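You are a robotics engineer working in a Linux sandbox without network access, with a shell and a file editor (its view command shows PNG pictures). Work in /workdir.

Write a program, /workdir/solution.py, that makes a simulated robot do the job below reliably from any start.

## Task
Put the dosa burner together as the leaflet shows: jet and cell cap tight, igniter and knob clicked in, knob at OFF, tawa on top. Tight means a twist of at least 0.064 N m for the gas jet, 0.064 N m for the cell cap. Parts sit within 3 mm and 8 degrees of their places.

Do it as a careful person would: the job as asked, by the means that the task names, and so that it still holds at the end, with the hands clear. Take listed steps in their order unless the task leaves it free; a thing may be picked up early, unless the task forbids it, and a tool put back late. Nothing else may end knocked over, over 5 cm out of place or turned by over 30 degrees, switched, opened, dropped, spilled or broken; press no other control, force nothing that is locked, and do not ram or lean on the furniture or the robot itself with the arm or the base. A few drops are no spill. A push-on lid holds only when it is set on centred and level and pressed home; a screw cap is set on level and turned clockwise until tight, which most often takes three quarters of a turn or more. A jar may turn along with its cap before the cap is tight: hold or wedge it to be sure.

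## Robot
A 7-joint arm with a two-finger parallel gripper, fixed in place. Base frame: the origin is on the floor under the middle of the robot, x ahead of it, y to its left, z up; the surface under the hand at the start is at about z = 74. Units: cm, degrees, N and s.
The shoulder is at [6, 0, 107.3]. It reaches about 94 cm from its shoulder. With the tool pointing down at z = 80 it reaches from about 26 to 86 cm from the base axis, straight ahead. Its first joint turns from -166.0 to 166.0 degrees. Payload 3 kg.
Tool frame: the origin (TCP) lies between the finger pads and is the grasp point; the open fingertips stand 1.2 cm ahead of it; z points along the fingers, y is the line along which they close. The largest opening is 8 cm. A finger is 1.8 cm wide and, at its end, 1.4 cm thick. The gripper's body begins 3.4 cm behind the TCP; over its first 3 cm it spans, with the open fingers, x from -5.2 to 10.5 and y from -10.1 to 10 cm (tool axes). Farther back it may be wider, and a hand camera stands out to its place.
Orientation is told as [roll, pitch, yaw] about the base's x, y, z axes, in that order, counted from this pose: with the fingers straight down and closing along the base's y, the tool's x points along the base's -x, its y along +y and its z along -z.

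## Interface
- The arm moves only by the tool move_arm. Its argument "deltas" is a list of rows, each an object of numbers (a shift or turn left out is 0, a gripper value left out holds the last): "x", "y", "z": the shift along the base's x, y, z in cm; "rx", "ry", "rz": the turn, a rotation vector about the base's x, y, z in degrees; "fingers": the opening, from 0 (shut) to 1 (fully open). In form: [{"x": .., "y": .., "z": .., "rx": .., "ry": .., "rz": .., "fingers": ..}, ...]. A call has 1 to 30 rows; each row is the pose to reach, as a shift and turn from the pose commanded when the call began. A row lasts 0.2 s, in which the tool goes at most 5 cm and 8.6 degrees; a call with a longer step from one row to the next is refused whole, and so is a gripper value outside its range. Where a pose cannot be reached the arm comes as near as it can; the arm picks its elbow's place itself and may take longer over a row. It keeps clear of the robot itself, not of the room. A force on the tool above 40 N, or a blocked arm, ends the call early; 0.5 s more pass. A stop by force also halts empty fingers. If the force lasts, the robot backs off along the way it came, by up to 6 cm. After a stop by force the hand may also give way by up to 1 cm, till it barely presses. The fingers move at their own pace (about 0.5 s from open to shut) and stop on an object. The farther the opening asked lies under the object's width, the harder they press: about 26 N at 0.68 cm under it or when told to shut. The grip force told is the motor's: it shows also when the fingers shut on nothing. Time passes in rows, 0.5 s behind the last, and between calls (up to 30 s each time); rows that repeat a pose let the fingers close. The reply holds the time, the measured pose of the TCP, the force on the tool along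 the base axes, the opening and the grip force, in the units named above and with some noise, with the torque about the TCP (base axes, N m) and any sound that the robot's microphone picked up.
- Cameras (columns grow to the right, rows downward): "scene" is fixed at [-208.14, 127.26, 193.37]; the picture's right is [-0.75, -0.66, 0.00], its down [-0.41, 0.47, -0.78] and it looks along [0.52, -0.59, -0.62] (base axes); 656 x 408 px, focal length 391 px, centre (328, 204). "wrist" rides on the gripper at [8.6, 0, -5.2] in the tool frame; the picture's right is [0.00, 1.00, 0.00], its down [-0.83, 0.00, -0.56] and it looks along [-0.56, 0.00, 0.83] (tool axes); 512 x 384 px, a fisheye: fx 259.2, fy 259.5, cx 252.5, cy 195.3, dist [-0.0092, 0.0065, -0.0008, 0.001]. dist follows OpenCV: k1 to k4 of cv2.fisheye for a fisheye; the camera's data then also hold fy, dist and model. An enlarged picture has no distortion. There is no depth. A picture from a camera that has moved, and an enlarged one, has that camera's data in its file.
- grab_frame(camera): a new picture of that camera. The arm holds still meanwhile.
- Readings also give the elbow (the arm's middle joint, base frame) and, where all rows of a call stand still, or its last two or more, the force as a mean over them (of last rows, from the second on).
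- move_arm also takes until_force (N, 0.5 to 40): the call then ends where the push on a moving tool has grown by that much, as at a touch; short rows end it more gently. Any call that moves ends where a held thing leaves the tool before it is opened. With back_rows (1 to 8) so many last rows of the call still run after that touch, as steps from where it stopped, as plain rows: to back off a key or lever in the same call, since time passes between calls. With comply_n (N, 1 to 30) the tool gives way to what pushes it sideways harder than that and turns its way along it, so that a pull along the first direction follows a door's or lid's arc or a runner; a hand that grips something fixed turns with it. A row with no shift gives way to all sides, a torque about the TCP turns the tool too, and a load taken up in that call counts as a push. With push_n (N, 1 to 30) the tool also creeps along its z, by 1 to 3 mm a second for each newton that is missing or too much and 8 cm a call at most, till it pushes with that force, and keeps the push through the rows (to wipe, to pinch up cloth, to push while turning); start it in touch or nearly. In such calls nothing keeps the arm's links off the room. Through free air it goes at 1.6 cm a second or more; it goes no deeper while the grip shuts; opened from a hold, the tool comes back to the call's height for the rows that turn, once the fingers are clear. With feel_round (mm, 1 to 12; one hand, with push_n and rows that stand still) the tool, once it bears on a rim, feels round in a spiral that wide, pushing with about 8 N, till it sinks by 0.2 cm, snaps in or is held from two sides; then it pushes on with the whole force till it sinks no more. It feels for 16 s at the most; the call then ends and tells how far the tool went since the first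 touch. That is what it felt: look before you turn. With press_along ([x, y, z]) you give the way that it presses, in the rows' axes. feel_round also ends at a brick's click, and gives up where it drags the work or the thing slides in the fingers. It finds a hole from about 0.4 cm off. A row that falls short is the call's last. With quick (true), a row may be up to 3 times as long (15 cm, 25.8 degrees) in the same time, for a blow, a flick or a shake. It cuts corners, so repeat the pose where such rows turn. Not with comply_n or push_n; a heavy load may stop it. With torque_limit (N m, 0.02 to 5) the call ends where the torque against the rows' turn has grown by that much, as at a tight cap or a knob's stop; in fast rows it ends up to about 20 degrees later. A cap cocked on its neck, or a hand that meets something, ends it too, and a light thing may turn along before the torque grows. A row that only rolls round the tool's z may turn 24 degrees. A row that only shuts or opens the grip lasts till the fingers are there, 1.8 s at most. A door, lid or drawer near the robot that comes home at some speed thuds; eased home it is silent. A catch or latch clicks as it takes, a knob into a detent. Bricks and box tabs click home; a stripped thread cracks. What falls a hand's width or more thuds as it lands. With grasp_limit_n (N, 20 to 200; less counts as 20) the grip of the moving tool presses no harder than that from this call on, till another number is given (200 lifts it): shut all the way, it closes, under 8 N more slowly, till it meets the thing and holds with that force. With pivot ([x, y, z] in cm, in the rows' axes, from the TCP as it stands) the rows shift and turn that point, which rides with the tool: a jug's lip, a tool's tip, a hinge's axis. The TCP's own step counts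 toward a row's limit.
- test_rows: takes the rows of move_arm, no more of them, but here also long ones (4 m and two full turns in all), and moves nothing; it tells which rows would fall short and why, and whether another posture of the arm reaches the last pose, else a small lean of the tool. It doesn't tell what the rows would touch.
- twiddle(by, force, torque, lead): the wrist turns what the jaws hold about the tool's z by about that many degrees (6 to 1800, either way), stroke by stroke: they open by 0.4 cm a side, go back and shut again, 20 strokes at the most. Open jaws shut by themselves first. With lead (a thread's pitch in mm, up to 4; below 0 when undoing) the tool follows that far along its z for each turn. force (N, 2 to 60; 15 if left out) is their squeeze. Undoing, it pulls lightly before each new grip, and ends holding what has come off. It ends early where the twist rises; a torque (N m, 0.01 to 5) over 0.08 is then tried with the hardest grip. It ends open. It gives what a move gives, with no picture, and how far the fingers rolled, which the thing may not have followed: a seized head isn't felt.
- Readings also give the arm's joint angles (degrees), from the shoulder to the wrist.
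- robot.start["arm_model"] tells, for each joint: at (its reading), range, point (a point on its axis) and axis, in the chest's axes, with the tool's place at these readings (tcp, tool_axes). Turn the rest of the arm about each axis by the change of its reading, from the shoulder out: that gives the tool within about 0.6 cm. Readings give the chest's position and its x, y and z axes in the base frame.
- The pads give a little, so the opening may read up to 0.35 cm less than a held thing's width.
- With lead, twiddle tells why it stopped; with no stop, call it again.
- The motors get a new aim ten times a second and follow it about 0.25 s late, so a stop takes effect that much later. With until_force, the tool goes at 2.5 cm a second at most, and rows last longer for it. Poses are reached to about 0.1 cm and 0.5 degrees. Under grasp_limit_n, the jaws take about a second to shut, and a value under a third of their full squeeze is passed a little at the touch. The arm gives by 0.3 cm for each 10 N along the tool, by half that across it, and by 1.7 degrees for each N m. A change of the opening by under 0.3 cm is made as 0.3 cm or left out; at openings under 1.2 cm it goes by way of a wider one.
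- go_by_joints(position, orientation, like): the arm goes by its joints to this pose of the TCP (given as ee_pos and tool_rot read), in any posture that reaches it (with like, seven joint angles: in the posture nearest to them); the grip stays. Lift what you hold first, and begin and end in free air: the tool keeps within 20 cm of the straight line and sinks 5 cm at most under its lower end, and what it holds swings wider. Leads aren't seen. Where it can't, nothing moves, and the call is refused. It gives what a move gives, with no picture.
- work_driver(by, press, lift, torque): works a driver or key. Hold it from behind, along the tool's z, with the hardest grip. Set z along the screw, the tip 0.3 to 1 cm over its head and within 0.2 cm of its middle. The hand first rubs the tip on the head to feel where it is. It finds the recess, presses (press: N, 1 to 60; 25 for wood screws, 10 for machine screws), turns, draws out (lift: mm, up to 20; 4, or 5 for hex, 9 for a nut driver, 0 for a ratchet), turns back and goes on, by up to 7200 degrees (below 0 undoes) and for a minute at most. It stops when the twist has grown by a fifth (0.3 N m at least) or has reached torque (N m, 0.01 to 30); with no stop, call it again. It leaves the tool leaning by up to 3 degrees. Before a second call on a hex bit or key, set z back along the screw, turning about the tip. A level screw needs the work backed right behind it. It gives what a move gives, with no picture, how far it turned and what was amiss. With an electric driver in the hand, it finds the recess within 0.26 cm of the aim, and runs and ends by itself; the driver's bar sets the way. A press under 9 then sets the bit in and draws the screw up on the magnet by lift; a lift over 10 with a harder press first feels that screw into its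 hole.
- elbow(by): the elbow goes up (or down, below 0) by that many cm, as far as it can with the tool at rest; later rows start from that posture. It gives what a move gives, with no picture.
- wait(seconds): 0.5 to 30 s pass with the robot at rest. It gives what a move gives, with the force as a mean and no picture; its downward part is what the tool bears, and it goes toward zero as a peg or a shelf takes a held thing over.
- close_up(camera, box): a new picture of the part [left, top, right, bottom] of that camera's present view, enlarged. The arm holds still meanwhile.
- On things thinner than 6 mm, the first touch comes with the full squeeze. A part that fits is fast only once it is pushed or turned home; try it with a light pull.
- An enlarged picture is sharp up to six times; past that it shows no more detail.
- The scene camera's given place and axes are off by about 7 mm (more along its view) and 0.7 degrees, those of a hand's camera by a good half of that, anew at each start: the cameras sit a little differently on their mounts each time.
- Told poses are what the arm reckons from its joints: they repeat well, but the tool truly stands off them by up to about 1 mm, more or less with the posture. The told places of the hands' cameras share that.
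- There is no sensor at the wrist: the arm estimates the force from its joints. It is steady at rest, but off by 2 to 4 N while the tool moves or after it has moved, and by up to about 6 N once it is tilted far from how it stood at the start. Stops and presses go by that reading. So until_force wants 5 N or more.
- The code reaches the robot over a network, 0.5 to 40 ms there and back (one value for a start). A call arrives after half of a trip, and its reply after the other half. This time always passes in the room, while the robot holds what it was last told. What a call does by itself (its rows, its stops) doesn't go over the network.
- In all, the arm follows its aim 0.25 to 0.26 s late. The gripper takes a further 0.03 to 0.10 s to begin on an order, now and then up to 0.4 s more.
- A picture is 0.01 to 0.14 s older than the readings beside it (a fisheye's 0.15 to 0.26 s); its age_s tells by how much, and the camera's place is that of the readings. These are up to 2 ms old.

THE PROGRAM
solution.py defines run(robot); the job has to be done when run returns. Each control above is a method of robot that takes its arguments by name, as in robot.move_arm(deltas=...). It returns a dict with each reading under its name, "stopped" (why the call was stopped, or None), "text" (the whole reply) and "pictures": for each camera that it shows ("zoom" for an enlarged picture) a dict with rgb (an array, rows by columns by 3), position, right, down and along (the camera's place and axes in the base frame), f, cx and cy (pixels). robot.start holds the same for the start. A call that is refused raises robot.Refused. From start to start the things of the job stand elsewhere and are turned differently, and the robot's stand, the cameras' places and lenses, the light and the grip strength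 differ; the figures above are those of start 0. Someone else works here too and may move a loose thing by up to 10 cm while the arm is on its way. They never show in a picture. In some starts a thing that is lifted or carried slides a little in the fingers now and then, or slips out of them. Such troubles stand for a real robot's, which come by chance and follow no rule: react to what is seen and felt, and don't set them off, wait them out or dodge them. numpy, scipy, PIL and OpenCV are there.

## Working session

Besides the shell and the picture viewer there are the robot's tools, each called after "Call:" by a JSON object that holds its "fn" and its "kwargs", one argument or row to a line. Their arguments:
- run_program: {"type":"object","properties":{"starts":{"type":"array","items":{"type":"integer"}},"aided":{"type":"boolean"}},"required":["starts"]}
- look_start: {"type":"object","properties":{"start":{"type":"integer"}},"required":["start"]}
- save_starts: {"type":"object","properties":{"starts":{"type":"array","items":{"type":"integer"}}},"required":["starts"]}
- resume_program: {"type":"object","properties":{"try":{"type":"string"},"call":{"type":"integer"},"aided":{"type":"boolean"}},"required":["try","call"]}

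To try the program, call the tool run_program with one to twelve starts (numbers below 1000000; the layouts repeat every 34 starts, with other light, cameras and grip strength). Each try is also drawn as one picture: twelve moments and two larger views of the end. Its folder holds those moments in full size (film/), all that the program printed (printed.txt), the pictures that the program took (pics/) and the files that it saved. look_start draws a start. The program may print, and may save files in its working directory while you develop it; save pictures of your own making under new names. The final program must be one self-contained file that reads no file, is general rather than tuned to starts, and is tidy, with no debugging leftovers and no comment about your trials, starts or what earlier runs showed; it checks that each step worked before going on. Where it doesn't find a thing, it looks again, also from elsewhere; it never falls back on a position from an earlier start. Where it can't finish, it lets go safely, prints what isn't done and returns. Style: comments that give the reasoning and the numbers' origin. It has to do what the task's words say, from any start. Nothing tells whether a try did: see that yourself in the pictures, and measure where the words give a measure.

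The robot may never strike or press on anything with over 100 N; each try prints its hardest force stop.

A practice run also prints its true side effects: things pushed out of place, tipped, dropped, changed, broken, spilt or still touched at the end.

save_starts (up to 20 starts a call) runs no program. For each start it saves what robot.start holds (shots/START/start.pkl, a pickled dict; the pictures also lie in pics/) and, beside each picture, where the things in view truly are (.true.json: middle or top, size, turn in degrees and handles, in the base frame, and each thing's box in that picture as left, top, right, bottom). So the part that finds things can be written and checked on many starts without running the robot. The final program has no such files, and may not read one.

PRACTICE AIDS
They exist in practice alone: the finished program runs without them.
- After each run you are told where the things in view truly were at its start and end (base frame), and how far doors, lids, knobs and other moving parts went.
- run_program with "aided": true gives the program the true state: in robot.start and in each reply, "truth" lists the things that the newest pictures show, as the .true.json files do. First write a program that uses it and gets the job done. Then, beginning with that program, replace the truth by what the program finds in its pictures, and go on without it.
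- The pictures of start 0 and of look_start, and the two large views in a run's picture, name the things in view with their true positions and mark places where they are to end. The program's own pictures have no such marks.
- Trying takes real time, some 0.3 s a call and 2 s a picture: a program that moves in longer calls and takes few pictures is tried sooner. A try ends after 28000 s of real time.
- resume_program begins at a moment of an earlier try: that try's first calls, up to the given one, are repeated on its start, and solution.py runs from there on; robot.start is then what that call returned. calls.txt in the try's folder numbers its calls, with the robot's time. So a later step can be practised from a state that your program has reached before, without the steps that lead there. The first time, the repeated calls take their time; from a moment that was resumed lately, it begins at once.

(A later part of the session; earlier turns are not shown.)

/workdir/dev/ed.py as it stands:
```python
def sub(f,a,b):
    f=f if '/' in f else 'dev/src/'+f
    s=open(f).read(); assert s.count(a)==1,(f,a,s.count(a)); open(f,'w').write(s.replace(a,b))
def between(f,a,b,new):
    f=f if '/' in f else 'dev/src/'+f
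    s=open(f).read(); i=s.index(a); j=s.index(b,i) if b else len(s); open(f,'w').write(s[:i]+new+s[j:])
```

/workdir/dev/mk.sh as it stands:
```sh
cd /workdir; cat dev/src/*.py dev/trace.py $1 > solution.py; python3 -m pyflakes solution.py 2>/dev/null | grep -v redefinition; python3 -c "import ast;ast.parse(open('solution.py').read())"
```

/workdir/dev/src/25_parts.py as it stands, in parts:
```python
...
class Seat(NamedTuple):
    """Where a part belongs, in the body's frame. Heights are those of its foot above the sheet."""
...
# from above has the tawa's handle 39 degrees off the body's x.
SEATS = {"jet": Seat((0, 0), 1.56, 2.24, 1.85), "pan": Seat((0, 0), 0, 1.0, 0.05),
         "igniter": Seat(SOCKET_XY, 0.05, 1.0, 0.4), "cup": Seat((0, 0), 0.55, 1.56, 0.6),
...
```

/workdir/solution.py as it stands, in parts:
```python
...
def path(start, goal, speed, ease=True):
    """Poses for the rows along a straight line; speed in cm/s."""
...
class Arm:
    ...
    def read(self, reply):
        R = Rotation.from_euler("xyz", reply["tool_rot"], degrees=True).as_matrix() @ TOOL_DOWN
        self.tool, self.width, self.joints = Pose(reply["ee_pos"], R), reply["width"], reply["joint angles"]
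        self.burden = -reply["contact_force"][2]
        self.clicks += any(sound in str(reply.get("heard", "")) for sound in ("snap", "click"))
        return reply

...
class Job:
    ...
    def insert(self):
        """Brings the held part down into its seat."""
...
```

```bash
cd /workdir && cat dev/src/50_arm.py dev/src/55_room.py
```

```text
# ---------------------------------------------------------------- the arm

SHOULDER = np.array([6.0, 0.0, 107.3])
TIP = 1.2                   # the fingertips stand this far ahead of the TCP
FULL_WIDTH = 8.0
# Sideways all things slide away, downwards none does. The arm gives 1 cm for 33 N and stops 0.25 s
# after it has met 40 N, so at this speed (cm/s) even a blind hit stays at 90 N.
SINKING = 6.0
# The wrist camera in the tool frame, as the robot's description gives it.
CAMERA = Pose((8.6, 0, -5.2), np.column_stack([(0, 1, 0), (-0.827, 0, -0.562), (-0.562, 0, 0.827)]))


class Trouble(Exception):
    """A step did not go as it should."""


class Missing(Trouble):
    """The whole table has been searched in vain."""


def azimuth(p):
    return bearing(p - SHOULDER)


def tool_pose(p, yaw, pitch=0.0):
    """Fingers down, the camera behind them as seen along yaw; pitch > 0 points them ahead."""
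    return Pose(p, turn("z", yaw) @ turn("y", -pitch) @ TOOL_DOWN)


def aimed_at(spot, yaw, pitch, distance):
    """The tool pose at which the camera has a spot a little above the picture's middle, clear of the fingers."""
    return tool_pose(spot, yaw, pitch) @ Pose(-CAMERA(distance * unit((0, -0.12, 1))))


def stereo(tool, aside):
    return [tool @ Pose((0, y, 0)) for y in (-aside, aside)]


def lean_and_yaw(pose):
    """Splits a tool pose into its lean off the vertical (rotation vector) and its yaw. The yaw
    is counted so that it never crosses the last joint's stop, 225 degrees left of the arm."""
    z = pose.R[:, 2]
    lean = unit(np.cross(-UP, z)) * angle_between(-UP, z)
    yaw = bearing(-(from_rotvec(lean).T @ pose.R)[:, 0])
    middle = azimuth(pose.p) + 45
    return lean, middle + wrap(yaw - middle)


def lean_of(pose):
    return 180 - pose.tilt


def twist_of(pose):
    return lean_and_yaw(pose)[1] - azimuth(pose.p)


def stretch(pose):
    """Distance from shoulder to wrist. By the arm model the wrist lies 20.7 behind the TCP and
    8.8 beside the tool's axis, and the elbow is straight at 71.9."""
    d = pose((0, 0, -20.7)) - SHOULDER
    along = d @ pose.R[:, 2]
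    return float(np.hypot(along, np.sqrt(d @ d - along ** 2) - 8.8))


def reachable(pose):
    """The last joint allows a twist of -119 to 209 degrees; pointing down, the tool reaches in to 26."""
    return stretch(pose) < 71.7 and -100 < twist_of(pose) < 200 and np.hypot(*pose.p[:2]) > 27


def path(start, goal, speed, ease=True):
    """Poses for the rows along a straight line; speed in cm/s."""
    (lean0, yaw0), (lean1, yaw1) = lean_and_yaw(start), lean_and_yaw(goal)
    degrees = abs(yaw1 - yaw0) + np.linalg.norm(lean1 - lean0)
    seconds = max(np.linalg.norm(goal.p - start.p) / speed, (start.p[2] - goal.p[2]) / SINKING)
    rows = max(seconds / 0.2, degrees / min(7.5, 0.6 * speed), 1)
    n = int(np.ceil(rows * (1.25 if ease else 1)))
    pace = np.minimum(1, np.minimum(np.arange(n) + 0.5, n - 0.5 - np.arange(n)) / (0.2 * n)) if ease else np.ones(n)
    return [Pose(start.p + s * (goal.p - start.p),
                 from_rotvec(lean0 + s * (lean1 - lean0)) @ turn("z", yaw0 + s * (yaw1 - yaw0)) @ TOOL_DOWN)
            for s in np.cumsum(pace) / pace.sum()]


class Arm:
    """Turns goals in the base frame into calls, and keeps the latest readings."""

    def __init__(self, robot):
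        self.robot = robot
        self.mount, self.tint = np.zeros(6), np.zeros(2)
        self.clicks = 0             # how many snaps the microphone has picked up
        self.read(robot.start)
        self.aim = self.tool        # the pose last commanded, from which rows count
        self.lens = self.picture().data

    def ask(self, control, **arguments):
        try:
            return getattr(self.robot, control)(**arguments)
        except self.robot.Refused as refusal:
            raise Trouble(f"{control} was refused: {refusal}") from None

    def read(self, reply):
        R = Rotation.from_euler("xyz", reply["tool_rot"], degrees=True).as_matrix() @ TOOL_DOWN
        self.tool, self.width, self.joints = Pose(reply["ee_pos"], R), reply["width"], reply["joint angles"]
        self.burden = -reply["contact_force"][2]
        self.clicks += any(sound in str(reply.get("heard", "")) for sound in ("snap", "click"))
        return reply

    def call(self, control, **arguments):
        """A control that leaves the arm at a pose of its own choosing."""
        reply = self.read(self.ask(control, **arguments))
        self.aim = self.tool
        return reply

    def rows(self, poses):
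        return [dict(zip(("x", "y", "z", "rx", "ry", "rz"),
                         map(float, np.r_[p.p - self.aim.p, to_rotvec(p.R @ self.aim.R.T)]))) for p in poses]

    def manages(self, goal):
        """Whether the joints allow a strong lean or the last centimetre of reach, which only the robot can tell."""
        if lean_of(goal) < 20 and stretch(goal) < 70.9:
            return True
        poses = path(self.aim, goal.raised(8), 22, ease=False)[::-3][::-1] + [goal]
        return "every row is in reach" in self.ask("test_rows", deltas=self.rows(poses))["text"]

    def follow(self, poses, width=None, **options):
        """One row for each pose. Returns why the arm stopped early, or None."""
        for first in range(0, len(poses), 20):      # 20 rows stay under half a turn
            batch = poses[first:first + 20]
            rows = self.rows(batch)
            if width is not None:
                for row in rows:
                    row["fingers"] = float(np.clip(width / FULL_WIDTH, 0, 1))
            reply = self.read(self.ask("move_arm", deltas=rows, **options))
            why = reply["stopped"] or ("the pose is out of reach" if "out of reach" in reply["text"] else None)
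            self.aim = self.tool if why or "push_n" in options else batch[-1]
            if why:
                return why
        return None

    def move(self, *goals, speed=22.0, width=None):
        """Through free air, by way of all goals."""
        poses = []
        for goal in goals:
            poses += path(poses[-1] if poses else self.aim, goal, speed)
        why = self.follow(poses, width)
        if why:
            raise Trouble(f"the arm stopped on its way: {why}")

    def rise_to(self, z):
        """Straight up, and as much towards the shoulder as a stretched arm needs for that."""
        if self.aim.p[2] < z:
            goal = self.aim.raised(z - self.aim.p[2])
            self.move(goal.moved(unit((SHOULDER - goal.p) * (1, 1, 0)) * 1.2 * max(0, stretch(goal) - 70.5)))

    def wait(self, seconds=0.5):
        self.read(self.ask("wait", seconds=seconds))

    def rest(self):
        """A halt in free air. There the arm stands where it is told, so the count starts afresh."""
        self.wait()
        self.aim = self.tool

    def settle(self):
        """Lets the arm come to rest and takes out what is left of its lag."""
        goal = self.aim
        self.wait()
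        if np.linalg.norm(self.tool.p - goal.p) > 0.02 or np.linalg.norm(to_rotvec(self.tool.R @ goal.R.T)) > 0.25:
            self.aim = self.tool
            self.follow([goal] * 3)

    def lower(self, distance, force, speed=0.8):
        """Straight down till the push has grown by force. True if it did."""
        why = self.follow(path(self.aim, self.aim.raised(-distance), speed, ease=False), until_force=force)
        if why and ("left the tool" in why or "out of reach" in why):
            raise Trouble(why)
        return bool(why)

    def grip(self, width):
        self.follow([self.aim] * 3, width)

    def untangle(self):
        """Long turns and leans swing the elbow out to the side, where the joints meet their stops
        sooner. High above the table the arm goes back to a posture in one upright plane."""
        if abs(self.joints[2]) > 50 or abs(self.joints[4]) > 60:
            heading = azimuth(self.aim.p)
            high = tool_pose(SHOULDER + turn("z", heading) @ (42, 0, 5), heading)
            self.rise_to(100)
            self.move(high)
            self.call("go_by_joints", position=high.p.tolist(), orientation=[0, 0, heading],
                      like=[heading, -20, 0, 130, 0, 60, 0])

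    def picture(self):
        picture = self.ask("grab_frame", camera="wrist")["pictures"]["wrist"]
        return View(picture, self.mount, self.tool, self.width, self.tint)

    def close_up(self, points, margin):
        """An enlarged picture that holds these points and margin cm round them."""
        lens = self.lens
        camera = self.tool @ CAMERA @ Pose(self.mount[3:], from_rotvec(self.mount[:3]))
        q = camera.inv()(np.reshape(points, (-1, 3)))
        uv = np.array([lens["cx"], lens["cy"]]) + lens["f"] * fisheye_map(q, lens["dist"])
        pad = (margin * lens["f"] / np.linalg.norm(q, axis=1))[:, None]
        size = np.array(lens["rgb"].shape[1::-1])
        low, high = (uv - pad).min(0), (uv + pad).max(0)
        half = np.clip((high - low).max() / 2, 40, 180)     # 80 px give the sixfold that is still sharp
        middle = np.clip((low + high) / 2, half, size - half)
        box = [int(v) for v in np.r_[middle - half, middle + half]]
        picture = self.ask("close_up", camera="wrist", box=box)["pictures"]["zoom"]
        return View(picture, self.mount, self.tool, self.width, self.tint)


# ---------------------------------------------------------------- keeping the hand clear

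SHEET_CORE = np.array([(-SHEET_X, SHEET_FRONT), (SHEET_X, SHEET_BACK)]) + [[CORNER], [-CORNER]]


def off_sheet(points):
    """From the sheet without its rounded margin to each point; both in the body's frame."""
    return points[..., :2] - np.clip(points[..., :2], *SHEET_CORE)


def sheet_rim():
    outside = dots(21, 0, 240) + (0, SHEET_CORE[:, 1].mean(), 0)
    square = np.clip(outside, (-SHEET_X, SHEET_FRONT, 0), (SHEET_X, SHEET_BACK, 0))
    off = off_sheet(square)
    return square + np.c_[CORNER * unit(off) - off, np.zeros(len(off))]


SHEET_RIM = sheet_rim()
LEAFLET = np.array([(x, LEAFLET_Y, z) for x in range(-10, 50, 2) for z in range(-6, 12, 2)])


def hand_outline(width):
    """The hand as seen from ahead: rectangles (x from, to, y from, to) and how far each reaches
    along z. A finger thickens from 1.4 at its tip to 2.7; then come the palm in two steps, the block
    behind it and the camera. The spans are the robot's description, the depths are measured by touch."""
    w = width / 2
    fingers = [(-0.9, 0.9, *sorted((s * w, s * (w + thick))), front)
               for thick, front in ((1.5, TIP), (1.75, 0.9), (2.0, 0.3), (2.3, -0.4), (2.7, -1.2)) for s in (-1, 1)]
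    return np.array(fingers + [(-2.0, 2.0, -10.2, 10.2, -3.4), (-3.2, 3.2, -10.2, 10.2, -4.8),
                               (-5.2, 0, -2.3, 2.3, -4.45), (0, 10.5, -2.5, 2.5, -4.8)])


def hand_corners(width):
    return np.array([(x, y, front) for *sides, front in hand_outline(width) for x in sides[:2] for y in sides[2:]])


def clearance(tool, width, points):
    """Least distance of the points from the hand, and from its way in along the tool's z; 3 at most."""
    q = tool.inv()(points)
    q = q[(q[:, 2] < TIP + 3) & (np.abs(q[:, 0] - 2.6) < 11) & (np.abs(q[:, 1]) < 13.5)]
    if not len(q):
        return 3.0
    box = hand_outline(width)[:, None]
    gaps = np.stack([np.maximum(box[..., 0] - q[:, 0], q[:, 0] - box[..., 1]),
                     np.maximum(box[..., 2] - q[:, 1], q[:, 1] - box[..., 3]), q[:, 2] - box[..., 4]])
    return float(min(3.0, np.min(np.linalg.norm(np.maximum(gaps, 0), axis=0) + np.minimum(gaps.max(0), 0))))


def room_for(tool, width, points):
    """Clearance of a hand that comes straight down to a pose."""
    return min(clearance(tool.raised(h), width, points) for h in ((0,) if lean_of(tool) < 3 else (0, 0.8, 2, 4)))


# Ways of doing a thing are compared by costs; 1 is about as bad as a finger that comes within 3.5 mm of something.
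def posture_cost(tool):
    """An upright hand on a bent arm is the most accurate, and the camera was calibrated at little twist."""
    if not reachable(tool):
        return np.inf
    return lean_of(tool) / 45 + abs(twist_of(tool)) / 500 + 1.5 * max(0, stretch(tool) - 70.8)


def room_cost(room):
    """Things are known to 0.2 cm, so less room than that may be a touch, and -0.2 surely is."""
    return max(0, 1 - room) + 12 * max(0, 0.35 - room) + 0.05 * (3 - room) if room > -0.2 else np.inf


def near(points, spot, distance):
    return points[np.linalg.norm(points[:, :2] - spot[:2], axis=1) < distance]


def within(points, pose, low, high, margin=0.0):
    """Which points lie over or under the rectangle from low to high in the pose's frame."""
    q = pose.inv()(points)[..., :2]
    return np.all((q > np.subtract(low, margin)) & (q < np.add(high, margin)), axis=-1)


# ---------------------------------------------------------------- ways to take hold

MOST_LEAN = 47      # beyond this the palm meets the surface on which the fingertips stand
UPRIGHT = 35        # a part that is tilted less can be taken as if it stood


class Grasp(NamedTuple):
    held: Pose          # the part in the tool frame, once the fingers are shut
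    width: float        # the opening then
    kind: tuple         # grasps of one kind can go to the same goals
    seats: bool         # whether the part can go straight into its seat
    cost: float = 0.0
    askew: Pose = Pose()    # how the tool stands off that until the fingers have shut and set the part square
    spare: float = 1.4      # how much wider the fingers are on the way in

    def tool(self, pose):
        return pose @ self.held.inv() @ self.askew

    @property
    def opening(self):
        return min(FULL_WIDTH, self.width + self.spare)


def pinch(name, slant, tips):
    """The tool in a round part's frame, its z turned by slant from the part's -z towards its x. From
    the head or the foot the pads' corners stop short of the far end, and from the side short of the
    far flank, so that they miss the surface on which the part stands or lies."""
    s, c = np.sin(np.radians(slant)), np.cos(np.radians(slant))
    past = 0.9 * s      # how far the pads' front edge passes the axis; they are 1.8 wide
    if 45 <= slant <= 135:
        past = min(past, radius_of(name) - 0.1 - 0.9 * abs(c))
    if slant <= 45:
        z = (SIDE_TIPS.get(name, tips) if slant == 45 else tips) + 0.9 * s
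    elif slant < 135:
        z = waist_of(name) - past * c / s
    else:
        z = 2 * middle_of(name)[2] - 0.12 - 0.9 * s
    return tool_pose((past, 0, z), 0, slant) @ Pose((0, 0, -TIP))


def round_grasps(name, pose, tips, width, spins=None):
    """Across a diameter. A part that lies is taken with a level line between the fingers."""
    standing = abs(wrap(pose.tilt, 180)) < UPRIGHT
    if spins is None:
        spins = bearing(pose.R.T @ -UP) + np.arange(0, 360, 7.5 if standing else 360)
    for slant in range(0, 181, 15):
        # A screw is turned about the tool's own axis; the others go in slantwise too. A stubby part
        # that has fallen over is stood up first, as it sits too askew in the pads.
        seats = slant <= (0 if name in PITCH_MM else 45) and (pose.tilt < UPRIGHT or name in LONG + WIDE)
        for flip in (0, 180) if slant % 180 or not standing else (0,):
            tool = pinch(name, slant, tips) @ level((0, 0, 0), flip)
            for spin in spins:
                kind = (width, slant, flip, spin if name in PERIOD and seats else 0)
                yield Grasp((level((0, 0, 0), spin) @ tool).inv(), width, kind, seats)


def end_grasps(name, across):
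    """By the two ends of a part that lies, given the upright grasp across it. So the hand can lean across it."""
    length = 2 * middle_of(name)[2]
    square = Pose(R=turn("z", 90) @ across.held.R) @ Pose(-middle_of(name))
    for lean in (0, -5, 5, -9, 9, -15, 15, -30, 30):
        # As in pinch(), the pads' lowest corner stays 0.1 above the surface. The axis is near that corner.
        s, c = np.sin(np.radians(lean)), np.cos(np.radians(lean))
        past = (radius_of(name) - 0.1 - 0.9 * abs(s) + 0.85 * s * s) / c
        held = Pose((0.85 * s, 0, TIP - past), turn("y", lean)) @ square
        yield Grasp(held, length - 0.1, (length, lean, across.kind[2]), False, 1.3)


def eased(name, pose, grasp, skews, leans, cost_of_roll):
    """For a slim part that lies close to something or far away: the grasp off the pads' middle, turned
    about the vertical, leaning a little more or less, or with the hand rolled so that one finger
    is the lower. Each degree of lean or roll gains 0.3 of reach."""
    up = grasp.tool(pose).R.T @ UP
    along, centre = unit(np.cross((0, 1, 0), up)), grasp.held(UP * waist_of(name))
    for skew, lean, roll in product(skews, leans, (0, -3, 3, -5, 5, -8, 8)):
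        askew = Pose(centre, turn(up, skew) @ turn(along, roll)) @ Pose(-centre)
        held = Pose(centre, turn("y", lean)) @ Pose(-centre) @ grasp.held
        for shift in (0, -0.4, 0.4):
            yield grasp._replace(held=held.moved(shift * along), askew=askew, spare=grasp.spare + abs(skew) / 30,
                                 cost=grasp.cost + abs(shift) + abs(skew) / 25 + abs(lean) / 10 + cost_of_roll * abs(roll))


def grasps(name, pose):
    """All ways to take a part as it stands, with the fingers wide and narrow on their way in."""
    tips, width = HOLDS[name]
    if name == "tawa":
        # The round handle would let 8 N of pan swing down. Held by the flat strap, with the hand
        # leaning 8 degrees, the handle bears on the camera's housing and the pan hangs level.
        ways = [Grasp((level((12.8, 0, 0), 180) @ pinch(name, 8, tips)).inv(), width, (width, 8), True)]
    elif name == "stand":
        # One of its four arms near the inner end, so that the stand hangs nearly level.
        ways = [way._replace(held=way.held @ Pose((-4.7, 0, 0)) @ level((0, 0, 0), arm)) for arm in (45, 135, 225, 315)
                for way in round_grasps(name, pose, tips, width, (0, 180)) if way.kind[1] <= 15]
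    elif name == "knob":
        ways = [way._replace(kind=way.kind[:3], seats=False, cost=0.5) for way in round_grasps(name, pose, *KNOB_BASE)]
        ways += [way for way in round_grasps(name, pose, tips, width, (90, 270)) if way.seats]      # by its bar
    else:
        ways = list(round_grasps(name, pose, tips, width))
    ways = [way for way in ways if lean_of(way.tool(pose)) < MOST_LEAN]
    if radius_of(name) < 1.5 and abs(pose.tilt - 90) < 15:
        ends = [end for way in ways if way.kind[1] == 90 for end in end_grasps(name, way)]
        ways = [way for way in ways if abs(way.kind[1] - 90) > 30] + \
               [other for way in ways if abs(way.kind[1] - 90) <= 30
                for other in eased(name, pose, way, (0, -12, 12, -24, 24), (0, -5, 5), 0)] + \
               [other for way in ends for other in eased(name, pose, way, (0,), (0,), 0.6)]    # a high pad misses its end
    return ways + [way._replace(spare=way.spare - 0.6, cost=way.cost + 0.45) for way in ways]
```

```bash
cd /workdir && cat dev/src/60_job.py; cat dev/trace.py
```

```text
# ---------------------------------------------------------------- knowing where things are

class Bench:
    """What is known of the table, and the looks that keep it up to date."""

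    def __init__(self, arm):
        self.arm = arm
        self.body = None
        self.doubtful = True    # the body has to be measured before it is relied on
        self.boards = []        # (pose, half size)
        self.holders = {}       # name of the part: pose of its holder
        self.loose = {}         # name: pose where the part was last seen or let go
        self.lost = {}          # name: spot near which it must be
        self.fitted = {}        # name: pose in the body's frame

    # -- what stands in the way of the hand or of the camera

    def seat(self, name, yaw=None):
        pose = self.body @ level((*SEATS[name].xy, SEATS[name].home), SEATS[name].yaw)
        return pose if yaw is None else level(pose.p, yaw)

    def landmarks(self):
        return BODY + [Placed(solid, at) for name, at in self.fitted.items() for solid in SHAPES[name]]

    def neighbours(self, *but):
        return [(SHAPES[other], pose) for other, pose in self.loose.items() if other not in but] + \
               [(HOLDERS[other], pose) for other, pose in self.holders.items()]

    def things(self, name, spot):
        """All but the named part that may hide something near the spot."""
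        return [(shape, pose) for shape, pose in self.neighbours(name) if np.linalg.norm((pose.p - spot)[:2]) < 24] + \
               [(CASE + (self.landmarks() if self.over_sheet(spot, 8) else []), self.body)]

    def obstacles(self, spot=None, *but):
        """Points on all but the named parts. Round a spot on the sheet its rim is left out, as the
        fingertips are meant to come close to the sheet there."""
        rim = self.body(SHEET_RIM)
        points = np.concatenate([pose(skin_of(shape)) for shape, pose in self.neighbours(*but)] +
                                [self.body(skin_of(self.landmarks()))])
        if spot is None:
            return np.r_[points, rim]
        if spot[2] > SHEET_Z - 4 and self.over_sheet(spot):
            rim = rim[np.linalg.norm((rim - spot)[:, :2], axis=1) > 5]
        return near(np.r_[points, rim, self.body(LEAFLET)], spot, 24)

    def over_sheet(self, points, margin=0.0):
        return np.linalg.norm(off_sheet(self.body.inv()(points)), axis=-1) < CORNER + margin

    def ground(self, points, margin=0.0):
        """The height of the board or the table under these points."""
        on_board = [within(points, pose, np.negative(half), half, margin) for pose, half in self.boards]
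        return np.where(np.any(on_board, axis=0), BOARD_Z, TABLE_Z)

    def sunk(self, tool, width):
        """How much higher the hand has to be to stay 1 mm above sheet, boards and table."""
        corners = tool(hand_corners(width))
        floor = np.where(self.over_sheet(corners, 0.2), SHEET_Z, self.ground(corners, 0.25))
        return max(0.0, float(np.max(floor + 0.1 - corners[:, 2])))

    def on_the_brink(self, name, pose):
        """Whether a part lies on its side within 1.5 cm of its board's edge."""
        spot = ground_under(name, pose)
        return abs(pose.tilt - 90) < 15 and abs(spot[2] - BOARD_Z) < 0.5 and self.ground(spot, -1.5) < BOARD_Z

    def resting(self, name, pose):
        """The pose with what is known of resting things put in: a part that is nearly level is level,
        and it lies on the table, a board or the sheet if it is nearly there."""
        off = wrap(pose.tilt, 90)
        if abs(off) > 4:
            return pose
        pose = nudged(pose, np.r_[0, 0, 0, unit(np.cross(pose.R[:, 2], UP)) * off], middle_of(name))
        low = ground_under(name, pose)[2]
        in_holder = name in LONG and pose.tilt < 45
        return next((pose.raised(z - low) for z in (TABLE_Z, BOARD_Z, SHEET_Z) if abs(z - low) < 0.25 and not in_holder), pose)

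    # -- getting about

    def travel(self, goal, width=None, load=None):
        """Up, across and down, no higher than it takes."""
        arm, start = self.arm, self.arm.aim
        points = self.obstacles(None, load and load.name)
        held = skin(load.name, load.pose) if load else np.zeros((1, 3))
        line = goal.p[:2] - start.p[:2]
        share = np.clip((points[:, :2] - start.p[:2]) @ line / (line @ line + 1e-9), 0, 1)
        aside = np.linalg.norm(points[:, :2] - start.p[:2] - share[:, None] * line, axis=1)
        top = points[aside < 3 + max(11, np.linalg.norm(held, axis=1).max()), 2].max(initial=BOARD_Z + 1.2)
        outline = np.r_[held, hand_corners(FULL_WIDTH)]
        z = top + 1.5 - min((outline @ tool.R[2]).min() for tool in [start] + path(start, goal, 22))
        ways = [pose.raised(z - pose.p[2]) for pose in (start, goal) if pose.p[2] < z]
        if width and start.p[2] < z:
            arm.move(ways.pop(0))       # the fingers open only when they are clear
        arm.move(*ways, goal, width=width, speed=15.0 if load else 22.0)
        arm.rest()

    def viewpoint(self, name, targets, distance):
        """A tool pose from which the camera sees the targets from about this far, with few of them hidden."""
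        spot = (targets.min(0) + targets.max(0)) / 2
        points, things = self.obstacles(spot), self.things(name, spot)
        best = np.inf, None
        for more, pitch, twist in product((0, 4, 8, 14), (0, 15, 30, -15), (0, 45, -45, 90, -90, 135, 180)):
            tool = aimed_at(spot, azimuth(spot) + twist, pitch, distance + more)
            cost = 2 * posture_cost(tool) + more / 10
            if cost < best[0] and all(reachable(side) and clearance(side, FULL_WIDTH, points) > 1.2 for side in stereo(tool, 3)):
                cost += 4 * covered(tool(CAMERA.p), targets, things).mean()
                best = min(best, (cost, tool), key=lambda b: b[0])
        if best[1] is None:
            raise Trouble("the place is out of reach")
        return best[1]

    # -- the body

    def find_body(self):
        """Where it was last; else the hand looks round from high up, first ahead and then to both sides."""
        arm, first = self.arm, azimuth(self.arm.tool.p)
        arm.rise_to(100)
        if self.body and self.confirm_body(self.body):
            return
        confirm = self.confirm_body if self.body else self.calibrate
        for reach, aside in product((42, 56), (0, 35, -35, 70, -70)):
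            heading = float(np.clip(first + aside, -150, 150))
            arm.follow(path(arm.aim, tool_pose(SHOULDER + turn("z", heading) @ (reach, 0, 8), heading), 22))
            arm.rest()      # from so high up a picture serves even if the pose was not quite reached
            for score, body in body_guesses(arm.picture(), self.landmarks())[:2]:
                if score > 0.35 and confirm(body):
                    return
        raise Trouble("the burner's body is not to be seen")

    def body_view(self, body, twist, pitch, distance, aside=0):
        """A close-up of boss, socket, tube and stem from one side, if the arm gets there."""
        tool = aimed_at(body((0, -6, 0)), body.yaw + 90 + twist, pitch, distance) @ Pose((0, aside, 0))
        if not reachable(tool):
            return []
        self.arm.move(tool)
        self.arm.rest()
        return [self.arm.close_up(body(MARKS), 2.5)]

    def confirm_body(self, body):
        """Fits the body closely. The round burner would fit at any turn, so the fittings at the front decide."""
        shape = self.landmarks()
        views = self.body_view(body, 0, 0, 27)
        body = fitted_level(views, shape, body, 1.0)
        front = TUBE + STEM + [Placed(SHAPES[name][0], at) for name, at in self.fitted.items() if at.p[1] < 0]
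        if not views or support(views[0], shape, body)[0] < 0.25 or support(views[0], front, body)[0] < 0.2:
            return False
        for name, pose in self.loose.items():       # what lies on it has gone along
            if pose.p[2] > SHEET_Z - 4 and self.over_sheet(pose.p):
                self.loose[name] = body @ self.body.inv() @ pose
        self.body, self.doubtful = body, False
        return True

    def calibrate(self, body):
        """Views from several sides give the camera's true place on its mount, since its errors turn
        with the hand and the body's do not. Only sidesteps tell a twisted camera from a turned body.
        True if the views agree."""
        views = self.body_view(body, 0, -25, 31) + self.body_view(body, 0, 20, 24)
        for twist, aside in product((-70, 0, 70, 140), (-8, 8)):
            views += self.body_view(body, twist, 0, 24, aside)
        if len(views) < 5:
            return False

        def sights(x):
            for view in views:
                view.remount(x[3:])
            return [(view, BODY, level(body.p + (x[0], x[1], 0), body.yaw + x[2]), ()) for view in views]

        # First each view finds the body by itself, then all edges are fitted together.
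        spread = np.array([1, 1, 2, 0.5, 0.5, 0.5, 0.5, 0.5, 0.9])      # the mount's, from the robot's description
        seen = [view.project(body_in(view, body)(MARKS)) for view in views]
        x = least_squares(lambda x: np.r_[x / spread, np.ravel([view.project(pose(MARKS)) - uv for
                                                                (view, _, pose, _), uv in zip(sights(x), seen)]) / 2],
                          np.zeros(9), loss="soft_l1").x
        x = x + adjust(lambda step: sights(x + step), spread, np.repeat((0.6, 0.4, 0.3, 0.2, 0.1, 0.06), 2))
        if np.median([support(*sight)[0] for sight in sights(x)]) < 0.35:
            return False
        self.body, self.doubtful = sights(x)[0][2], False
        self.arm.mount, self.arm.tint = x[3:], np.median([tint_of(view, self.body) for view in views], axis=0)
        return True

    def follow_body(self, views, others):
        """Follows the body's creep under twisting and pressing, from what close-ups show of it.
        It becomes doubtful if it should show there and does not."""
        shape = self.landmarks()
        if support(views[0], shape, self.body, others)[1] > 60:
            x = adjust(lambda x: [(view, shape, self.body.moved((*x, 0)), others) for view in views],
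                       (0.15, 0.15), (0.4, 0.3, 0.2, 0.1, 0.07, 0.05, 0.03))
            if support(views[0], shape, self.body.moved((*x, 0)), others)[0] > 0.2:
                self.body = self.body.moved((*x, 0))
            else:
                self.doubtful = True

    # -- looking for loose parts

    def vacant(self, name, points, piled=False):
        """Which points the part can be at: on the table round the body, short of the leaflet, and not in
        the place of another part. The stand is an open frame, and what has fallen may lie on a flat part."""
        ok = within(points, self.body, (-60, -32), (60, LEAFLET_Y - 3.5))
        for other, pose in self.loose.items():
            if other != name and "stand" not in (name, other) and not (piled and (name in WIDE or other in WIDE)):
                ok &= np.linalg.norm((points - pose(middle_of(other)))[..., :2], axis=-1) > radius_of(other) + 0.3
        return ok

    def spots(self, view, name, fallen=False):
        """(score, pose) of what looks like the part in a wide picture, best first."""
        grounds = (WOOD, CLOTH, IRON, ENAMEL) if fallen else (WOOD, CLOTH)
        found = []
        for contrast, spot in patches(view, name, BOARD_Z, grounds,
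                                      lambda grid: self.vacant(name, grid, fallen) & ~self.over_sheet(grid, -1.5), 4):
            sight = spot - view.camera.p        # along which it lies lower, if it is beside the boards
            found.append((contrast, spot + sight * (self.ground(spot) - BOARD_Z) / sight[2]))
        if fallen:
            found += patches(view, name, SHEET_Z, (STEEL, ENAMEL), lambda grid: self.over_sheet(grid), 2)
        ways = flat_ways(name) if fallen else plain_ways(name)
        fits = [(contrast, identify([view], name, spot, 1.2, ways, self.things(name, spot))) for contrast, spot in found]
        return sorted(((fit.merit * np.sqrt(contrast), fit.pose) for contrast, fit in fits), key=lambda f: -f[0])

    def overview(self, x, y, distance=36):
        """A wide picture of the table round a place in the body's frame; from 36 cm a whole board fits in."""
        spot = self.body((x, y, BOARD_Z - SHEET_Z))
        self.travel(self.viewpoint(None, spot + dots(2, 0.5), distance), FULL_WIDTH)
        return self.arm.picture()

    def survey(self):
        """Both boards. The surest finds take their places first, so that none passes for another part."""
        views = []
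        for x, half in BOARDS:
            view = self.overview(x, -4)
            rough = rectangles(view, BOARD_Z, WOOD, half, self.body.yaw + np.arange(-16, 17, 2), 1)
            self.boards += [(fitted_level([view], [rectangle(*half)], pose, 1.0), half) for pose in rough]
            views.append(view)
        for least in (0.3, 0.075):
            found = [(score * (0.5 if name == "igniter" else 1), name, pose)      # any highlight is white
                     for name in SEATS if name not in self.loose
                     for view in views for score, pose in self.spots(view, name) if score > least]
            for _, name, pose in sorted(found, key=lambda f: -f[0]):
                if name not in self.loose and self.vacant(name, pose(middle_of(name))):
                    self.loose[name] = pose
        for name in SEATS:      # all of them now, as each is in the way of its neighbours
            if name not in self.loose:
                self.search(name, self.body.p)

    def search(self, name, spot):
        """Wide pictures from ever other places, beginning at the spot, and a close look at what they show.
        Returns the close-ups, or None."""
        x, y, _ = self.body.inv()(spot)
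        places = [(30, -5), (-30, -5), (0, -6), (15, -4), (-15, -4), (36, -16), (-36, -16), (24, 9), (-24, 9),
                  (45, 5), (-45, 5), (0, -22), (0, 14)]
        refuted = []
        for place in [(x, y, 26)] + sorted(places, key=lambda p: np.hypot(p[0] - x, p[1] - y)):
            try:
                guesses = [pose for score, pose in self.spots(self.overview(*place), name, True) if score > 0.05 and
                           all(np.linalg.norm(pose.p - other.p) > 1.5 for other in refuted)]
                for guess in guesses[:2]:
                    refuted.append(guess)
                    views = self.examine(name, guess, expected=False)
                    if views:
                        return views
            except Trouble as trouble:
                print(f"looking for the {name}: {trouble}")
        return None

    def locate(self, name):
        """The part's pose and two close-ups of it."""
        views = name in self.loose and self.examine(name, self.loose[name])
        views = views or self.search(name, self.lost.get(name, self.body.p))
        if not views:
            raise Missing("it is nowhere to be seen")
        return self.loose[name], views

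    def lose(self, name, spot):
        self.loose.pop(name, None)
        self.lost[name] = spot

    # -- looking closely

    def examine(self, name, guess, expected=True, again=True):
        """Close-ups of a guess from two places, which together tell the height. Returns them if it is there."""
        arm, self.loose[name] = self.arm, guess
        distance = max(17, 8 + 2 * radius_of(name))
        points = skin(name, guess)
        views = []
        for tool in stereo(self.viewpoint(name, points[::len(points) // 24], distance), 3):
            self.travel(tool, FULL_WIDTH)
            views.append(arm.close_up(points, 1.8))
        wide = arm.picture()
        strength, count = support(wide, self.landmarks() + SHEET, self.body, self.neighbours())
        seated = np.linalg.norm(guess(middle_of(name)) - self.seat(name)(middle_of(name))) < 1.2
        if seated:
            self.follow_body(views, [(SHAPES[name], guess)])
        if again and (self.doubtful or count > 80 and strength < 0.15):
            self.find_body()
            return self.examine(name, self.loose[name], expected, again=False)
        self.review(wide, name)
        fit = self.fit_near(name, views, guess, seated)
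        # Little may show of a part that has just been put in its seat, so less proof will do there.
        if seated and expected:
            there = fit.merit > STILL_THERE
        else:
            there = fit.merit > FOUND and not self.shows_through(views[0], name, fit.pose) and \
                (expected or self.vacant(name, fit.pose(middle_of(name)), piled=True))
        if not there:
            self.lose(name, guess.p)
            return None
        self.loose[name] = fit.pose
        self.note_holder(name, wide)
        return views

    def fit_near(self, name, views, guess, seated):
        """The guess itself, the ways of lying flat, and if none is convincing, the ways of leaning on something."""
        others, spot = self.things(name, guess.p), ground_under(name, guess)
        guesses = [guess] + [self.seat(name, guess.yaw).raised(h) for h in (0, 0.3, 0.6, 0.9) if seated]
        fits = [judged(views, name, refined(views, name, pose, (0.2, 0.2, 0.3, 2, 2, 3), 0.3, others), others)
                for pose in guesses]
        fits.append(identify(views, name, spot, 1.2, flat_ways(name), others))
        if likeliest_of(fits).merit < (FOUND if seated else SURE):
            fits += [identify(views, name, spot + UP * up, 1.5, leaning_ways(name), others) for up in (0, 1.2)]
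        found = ground_under(name, likeliest_of(fits).pose)
        if abs(found[2] - spot[2]) > 0.3:       # a search at the wrong height ends near the pose, not at it
            fits.append(identify(views, name, found, 0.8, flat_ways(name), others))
        return likeliest_of(fits)

    def shows_through(self, view, name, pose):
        """Whether the burner's edges that the part would hide are plainly there. Then it is the burner
        itself that looks like the part, as the pan's collar looks like the cup."""
        (whole, n), (rest, m) = (support(view, self.landmarks(), self.body, front)
                                 for front in ((), [(SHAPES[name], pose)]))
        return n - m > 12 and (whole * n - rest * m) / (n - m) > 0.45

    def review(self, view, but):
        """Checks the other parts that a wide picture shows, and follows those that have been moved."""
        for name in sorted(set(self.loose) - {but}, key=radius_of, reverse=True):
            pose = self.loose[name]
            others, middle = self.things(name, pose.p), pose(middle_of(name))[None]
            if np.linalg.norm((middle - view.camera.p)[0, :2]) > 22 or not view.shows(middle, 12)[0] \
                    or covered(view.camera.p, middle, others)[0]:
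                continue
            old = judged([view], name, refined([view], name, pose, (0.3, 0.3, 0.1, 0, 0, 3), 0.4, others), others).merit
            for score, new in self.spots(view, name)[:1] if old < FOUND else []:
                if score > 0.15 and np.linalg.norm(new.p - pose.p) < 14 and judged([view], name, new, others).merit > old + 0.1:
                    self.loose[name] = new

    def note_holder(self, name, view):
        """A long part stands in its holder or has fallen near it; the fingers must miss the holder."""
        pose = self.loose[name]
        if name in HOLDERS and name not in self.holders and abs(ground_under(name, pose)[2] - BOARD_Z) < 0.6:
            spot = Pose((*pose(middle_of(name))[:2], BOARD_Z))
            if pose.tilt > 45:
                spot = best_shift(view, HOLDERS[name], spot, 6.5, 0.1)[1]
                if support(view, HOLDERS[name], spot, [(SHAPES[name], pose)])[0] < 0.3:
                    return
            self.holders[name] = spot


# ---- DEV ONLY
import pickle, os, time, traceback
np.set_printoptions(suppress=True,precision=2,linewidth=220)
_F=open('trace.txt','w'); _N=[0]; _T={}; _J=[None]
def log(*a): print(*a,file=_F,flush=True)
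def brief(r): return ' | '.join(l for l in r['text'].split('\n') if not l.startswith(('chest','elbow','joints allow','joint angles','finger_force','moment')))
class Logged:
    def __init__(s,r): s.r=r; s.start=r.start; s.Refused=r.Refused; s.f=open('log.txt','w'); s.n=0; s.t=0
    def __getattr__(s,name):
        def f(**k):
            r=getattr(s.r,name)(**k); s.n+=1; s.t=r.get('time',s.t)
            for t in r.get('truth',[]) if name in('grab_frame','close_up') else []: _T[t['name'].split()[-1]]=(s.n,t)
            d=k.get('deltas'); a={a:b for a,b in k.items() if a!='deltas'}
            last=d and {a:round(b,2) for a,b in d[-1].items() if abs(b)>.004 or a=='fingers'}
            line=(s.n,name,len(d) if d else '',last or '',a or '','=>',brief(r)[:600] if name not in('grab_frame','close_up') else '',r.get('joint angles',''))
            print(*line,file=s.f,flush=True)
            if name=='twiddle': log('     ',s.n,'twiddle',r.get('fingers rolled'),r['ee_pos'][2],r['stopped'],r.get('heard',''))
            elif name=='go_by_joints': log('     ',s.n,name,_J[0].arm.joints,'->',r['joint angles'])
            elif name=='test_rows':
                if 'every row' not in r['text']: log('     ',s.n,name,last,r['text'][:110].replace('\n',' '))
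            elif 'push_n' in k or r.get('heard') or (r.get('stopped') and 'until_force' not in k): log('     ',s.n,name,a,r.get('ee_pos'),r.get('contact_force'),r.get('heard',''),(r.get('stopped') or '')[:90])
            return r
        return f
def rel(pose):
    q=_J[0].bench.body.inv()@pose; return f'{q.p} tilt {q.tilt:.1f} yaw {q.yaw if not 45<q.tilt<135 else foot_bearing(q):.1f}'
def tru(name):
    n,t=_T.get(name,(0,None))
    if not t or n<_J[0].arm.robot.n-1: return ''
    B=_J[0].bench.body; c=np.array(t['centre'],float)
    if name=='tawa': c=c-turn('z',t['yaw'])@(6.6,0,0)
    return f"T {B.inv()(np.r_[c[:2],t['foot_top_z'][0]]).round(1)} {t['tilt']} {wrap(t['yaw']-B.yaw):.0f}"
def keep(views,tag,name,pose,others=(),extra=()):
    n=_J[0].arm.robot.n; view=views[0]; sc=(420 if not view.fisheye else 512)/view.rgb.shape[1]
    im=cv2.resize(view.rgb[...,::-1],None,fx=sc,fy=sc,interpolation=cv2.INTER_AREA); im=(255*(im/255.)**.8).astype(np.uint8)
    for shape,P,o,c in ([(SHAPES[name],pose,others,(0,255,0))] if pose else [])+list(extra):
        for u,v in (view.project(P(seen_edges(view,shape,P,o)[0]))+.5)*sc-.5: cv2.circle(im,(int(round(u)),int(round(v))),1,c,-1)
    cv2.imwrite(f'd{n:03d}_{tag}_{name}.jpg',im)
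    J=_J[0]; b=J.bench; pk=lambda P:(P.p,P.R)
    vs=[dict(pic=dict(v.data,rgb=cv2.imencode('.jpg',v.rgb,[1,95])[1]),tool=pk(v.tool),width=v.width) for v in views]
    pickle.dump(dict(views=vs,mount=J.arm.mount,tint=J.arm.tint,pose=pose and pk(pose),body=pk(b.body),truth={k:t for k,(m,t) in _T.items()},boards=[(pk(p),h) for p,h in b.boards],name=name,
        loose={k:pk(v) for k,v in b.loose.items()},fitted={k:pk(v) for k,v in b.fitted.items()},holders={k:pk(v) for k,v in b.holders.items()},held=J.load and pk(J.load.pose)),open(f'd{n:03d}_{tag}_{name}.pkl','wb'))
def after(owner,fname):
    def deco(g):
        f=getattr(owner,fname) if owner else globals()[fname]
        def w(*a,**k):
            t=time.process_time(); r=f(*a,**k); _C[0]=time.process_time()-t; g(r,*a,**k); return r
        setattr(owner,fname,w) if owner else globals().__setitem__(fname,w)
        return g
    return deco
def N(): return _J[0].arm.robot.n
_V=[]; _C=[0]
@after(Arm,'close_up')
def _(r,*a,**k): _V[:]=_V[-2:]+[r]
@after(Bench,'calibrate')
@after(Bench,'confirm_body')
def _(r,s,b): log(N(),'body',r,s.body and (s.body.p,round(s.body.yaw,1)),s.arm.mount,s.arm.tint)
@after(Bench,'survey')
def _(r,s): log(N(),'survey',*[f'{k}{s.body.inv()(v.p).round(0)[:2]}' for k,v in s.loose.items()],'MISSING',set(SEATS)-set(s.loose)-set(s.fitted),'boards',*[f'{s.body.inv()(p.p)[:2]} {wrap(p.yaw-s.body.yaw):.1f}' for p,h in s.boards],f'cpu {_C[0]:.0f}')
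@after(Bench,'fit_near')
def _(fit,s,name,views,guess,seated):
    P=fit.pose; log(N(),'exam',name,rel(P),f'm {fit.merit:.2f} w {fit.weight:.1f}',tru(name),f'twist {twist_of(views[0].tool):.0f}',f'cpu {_C[0]:.0f}','SEATED' if seated else '')
    keep(views,'exam',name,P,s.things(name,P.p),[(HOLDERS[k],h,(),(0,255,255)) for k,h in s.holders.items()])
@after(Bench,'lose')
def _(r,s,name,spot): log(N(),'LOST',name,s.body.inv()(spot))
_review=Bench.review
def _rv(s,view,but):
    old=dict(s.loose); _review(s,view,but)
    m=support(view,s.landmarks()+SHEET,s.body,s.neighbours())
    if m[1]>60 and m[0]<.25: log(f'      widebody {m[0]:.2f} n {m[1]}')
    for k,v in s.loose.items():
        if v is not old[k]: log(N(),'  MOVED',k,rel(old[k]),'->',rel(v),tru(k)); keep([view],'moved',k,v)
Bench.review=_rv
_nh=Bench.note_holder
def _n(s,name,view):
    had=name in s.holders; _nh(s,name,view)
    if name in s.holders and not had: log('      holder',name,s.body.inv()(s.holders[name].p))
Bench.note_holder=_n
_refit=Bench.follow_body
def _rf(s,views,others):
    B=s.body; _refit(s,views,others); m=support(views[0],s.landmarks(),s.body,others)
    if s.doubtful or m[0]<.4 or np.linalg.norm(B.p-s.body.p)>.12: log('      body','DOUBT' if s.doubtful else '',B.inv()(s.body.p)[:2],f'{m[0]:.2f} n {m[1]}')
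Bench.follow_body=_rf
@after(Job,'clear_away')
def _(r,s,name,bl): log(N(),'CLEARED',name,rel(s.bench.loose[name]))
@after(Planner,'plan')
def _(r,s,name,pose,due):
    if r[2]: return log('      blocker',r[2],f'cpu {_C[0]:.0f}')
    g=r[0]; t=g.tool(pose); log(f'      grasp {g.kind[0]:.1f} {g.kind[1:3]} askew {to_rotvec(g.askew.R).round(0)} twist {twist_of(t):.0f} lean {lean_of(t):.0f} open {g.opening:.1f} cost {g.cost:.1f} room {room_for(t,g.opening,s.bench.obstacles(pose.p,name)):.2f} sunk {s.bench.sunk(t,g.opening):.2f}','seat' if r[1] else 'SPOT',f'cpu {_C[0]:.0f}')
@after(None,'refined')
def _(pose,views,name,p0,spread,reach,o=()):
    if len(views)==3: log(N(),'look2',name,p0.inv()(pose.p),f'm {judged(views[2:],name,pose,o).merit:.2f}'); keep(views[2:],'look2',name,pose,o)
@after(Bench,'overview')
def _(v,s,*a): keep([v],'over','all',None)
@after(Bench,'spots')
def _(r,s,view,name,fallen=False):
    if fallen: log(N(),'spots',name,*[f'{m:.2f}{s.body.inv()(p.p).round(1)}{p.tilt:.0f}' for m,p in r[:4]],tru(name),f'cpu {_C[0]:.0f}')
@after(None,'in_hand')
def _(r,view,name,held):
    P=r or held; log(N(),'inhand',name,'' if r else 'NO',P(held.inv().p),to_rotvec(P.R@held.R.T),f'm {judged([view],name,view.tool@P).merit:.2f} w {view.width}')
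    b=_J[0].bench; keep([view],'in',name,view.tool@P,(),[(b.landmarks(),b.body,[(SHAPES[name],view.tool@P)],(255,255,0))])
_lower=Arm.lower
def _lo(s,*a):
    r=_lower(s,*a); L=_J[0].load
    if L or r: log(N(),'  lower',r,rel(s.tool@L.pose) if L else f'tips {s.tool((0,0,TIP))[2]-SHEET_Z:.2f}',f'twist {twist_of(s.tool):.0f} lean {lean_of(s.tool):.0f}')
    return r
Arm.lower=_lo
@after(Job,'advance')
def _(r,s,name):
    if r: log(N(),'=====',name,r,f't={s.arm.robot.t:.0f}')
@after(Job,'reopen')
def _(r,s): log(N(),'REOPEN',s.open_steps())
_print=print
def print(*a,**k):
    _print(*a,**k)
    if 'file' not in k: log(N(),'!!!!',*a)
_init=Job.__init__
def _in(s,r): _J[0]=s; _init(s,r)
Job.__init__=_in
_run=run
def run(robot):
    t=time.time()
    try: _run(Logged(robot))
    except Exception: log(traceback.format_exc()); raise
    log('real',time.time()-t,'cpu',time.process_time())
```

```bash
cd /workdir && python3 - <<'E'
import sys; sys.path.insert(0,'dev')
from ed import *
sub('25_parts.py','"jet": Seat((0, 0), 1.56, 2.24, 1.85)','"jet": Seat((0, 0), 1.56, 2.24, 1.88)')
E
bash dev/mk.sh; python3 -c "import ast;ast.parse(open('solution.py').read())"; tail -5 solution.py
```

```text
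def run(robot):
    t=time.time()
    try: _run(Logged(robot))
    except Exception: log(traceback.format_exc()); raise
    log('real',time.time()-t,'cpu',time.process_time())
```

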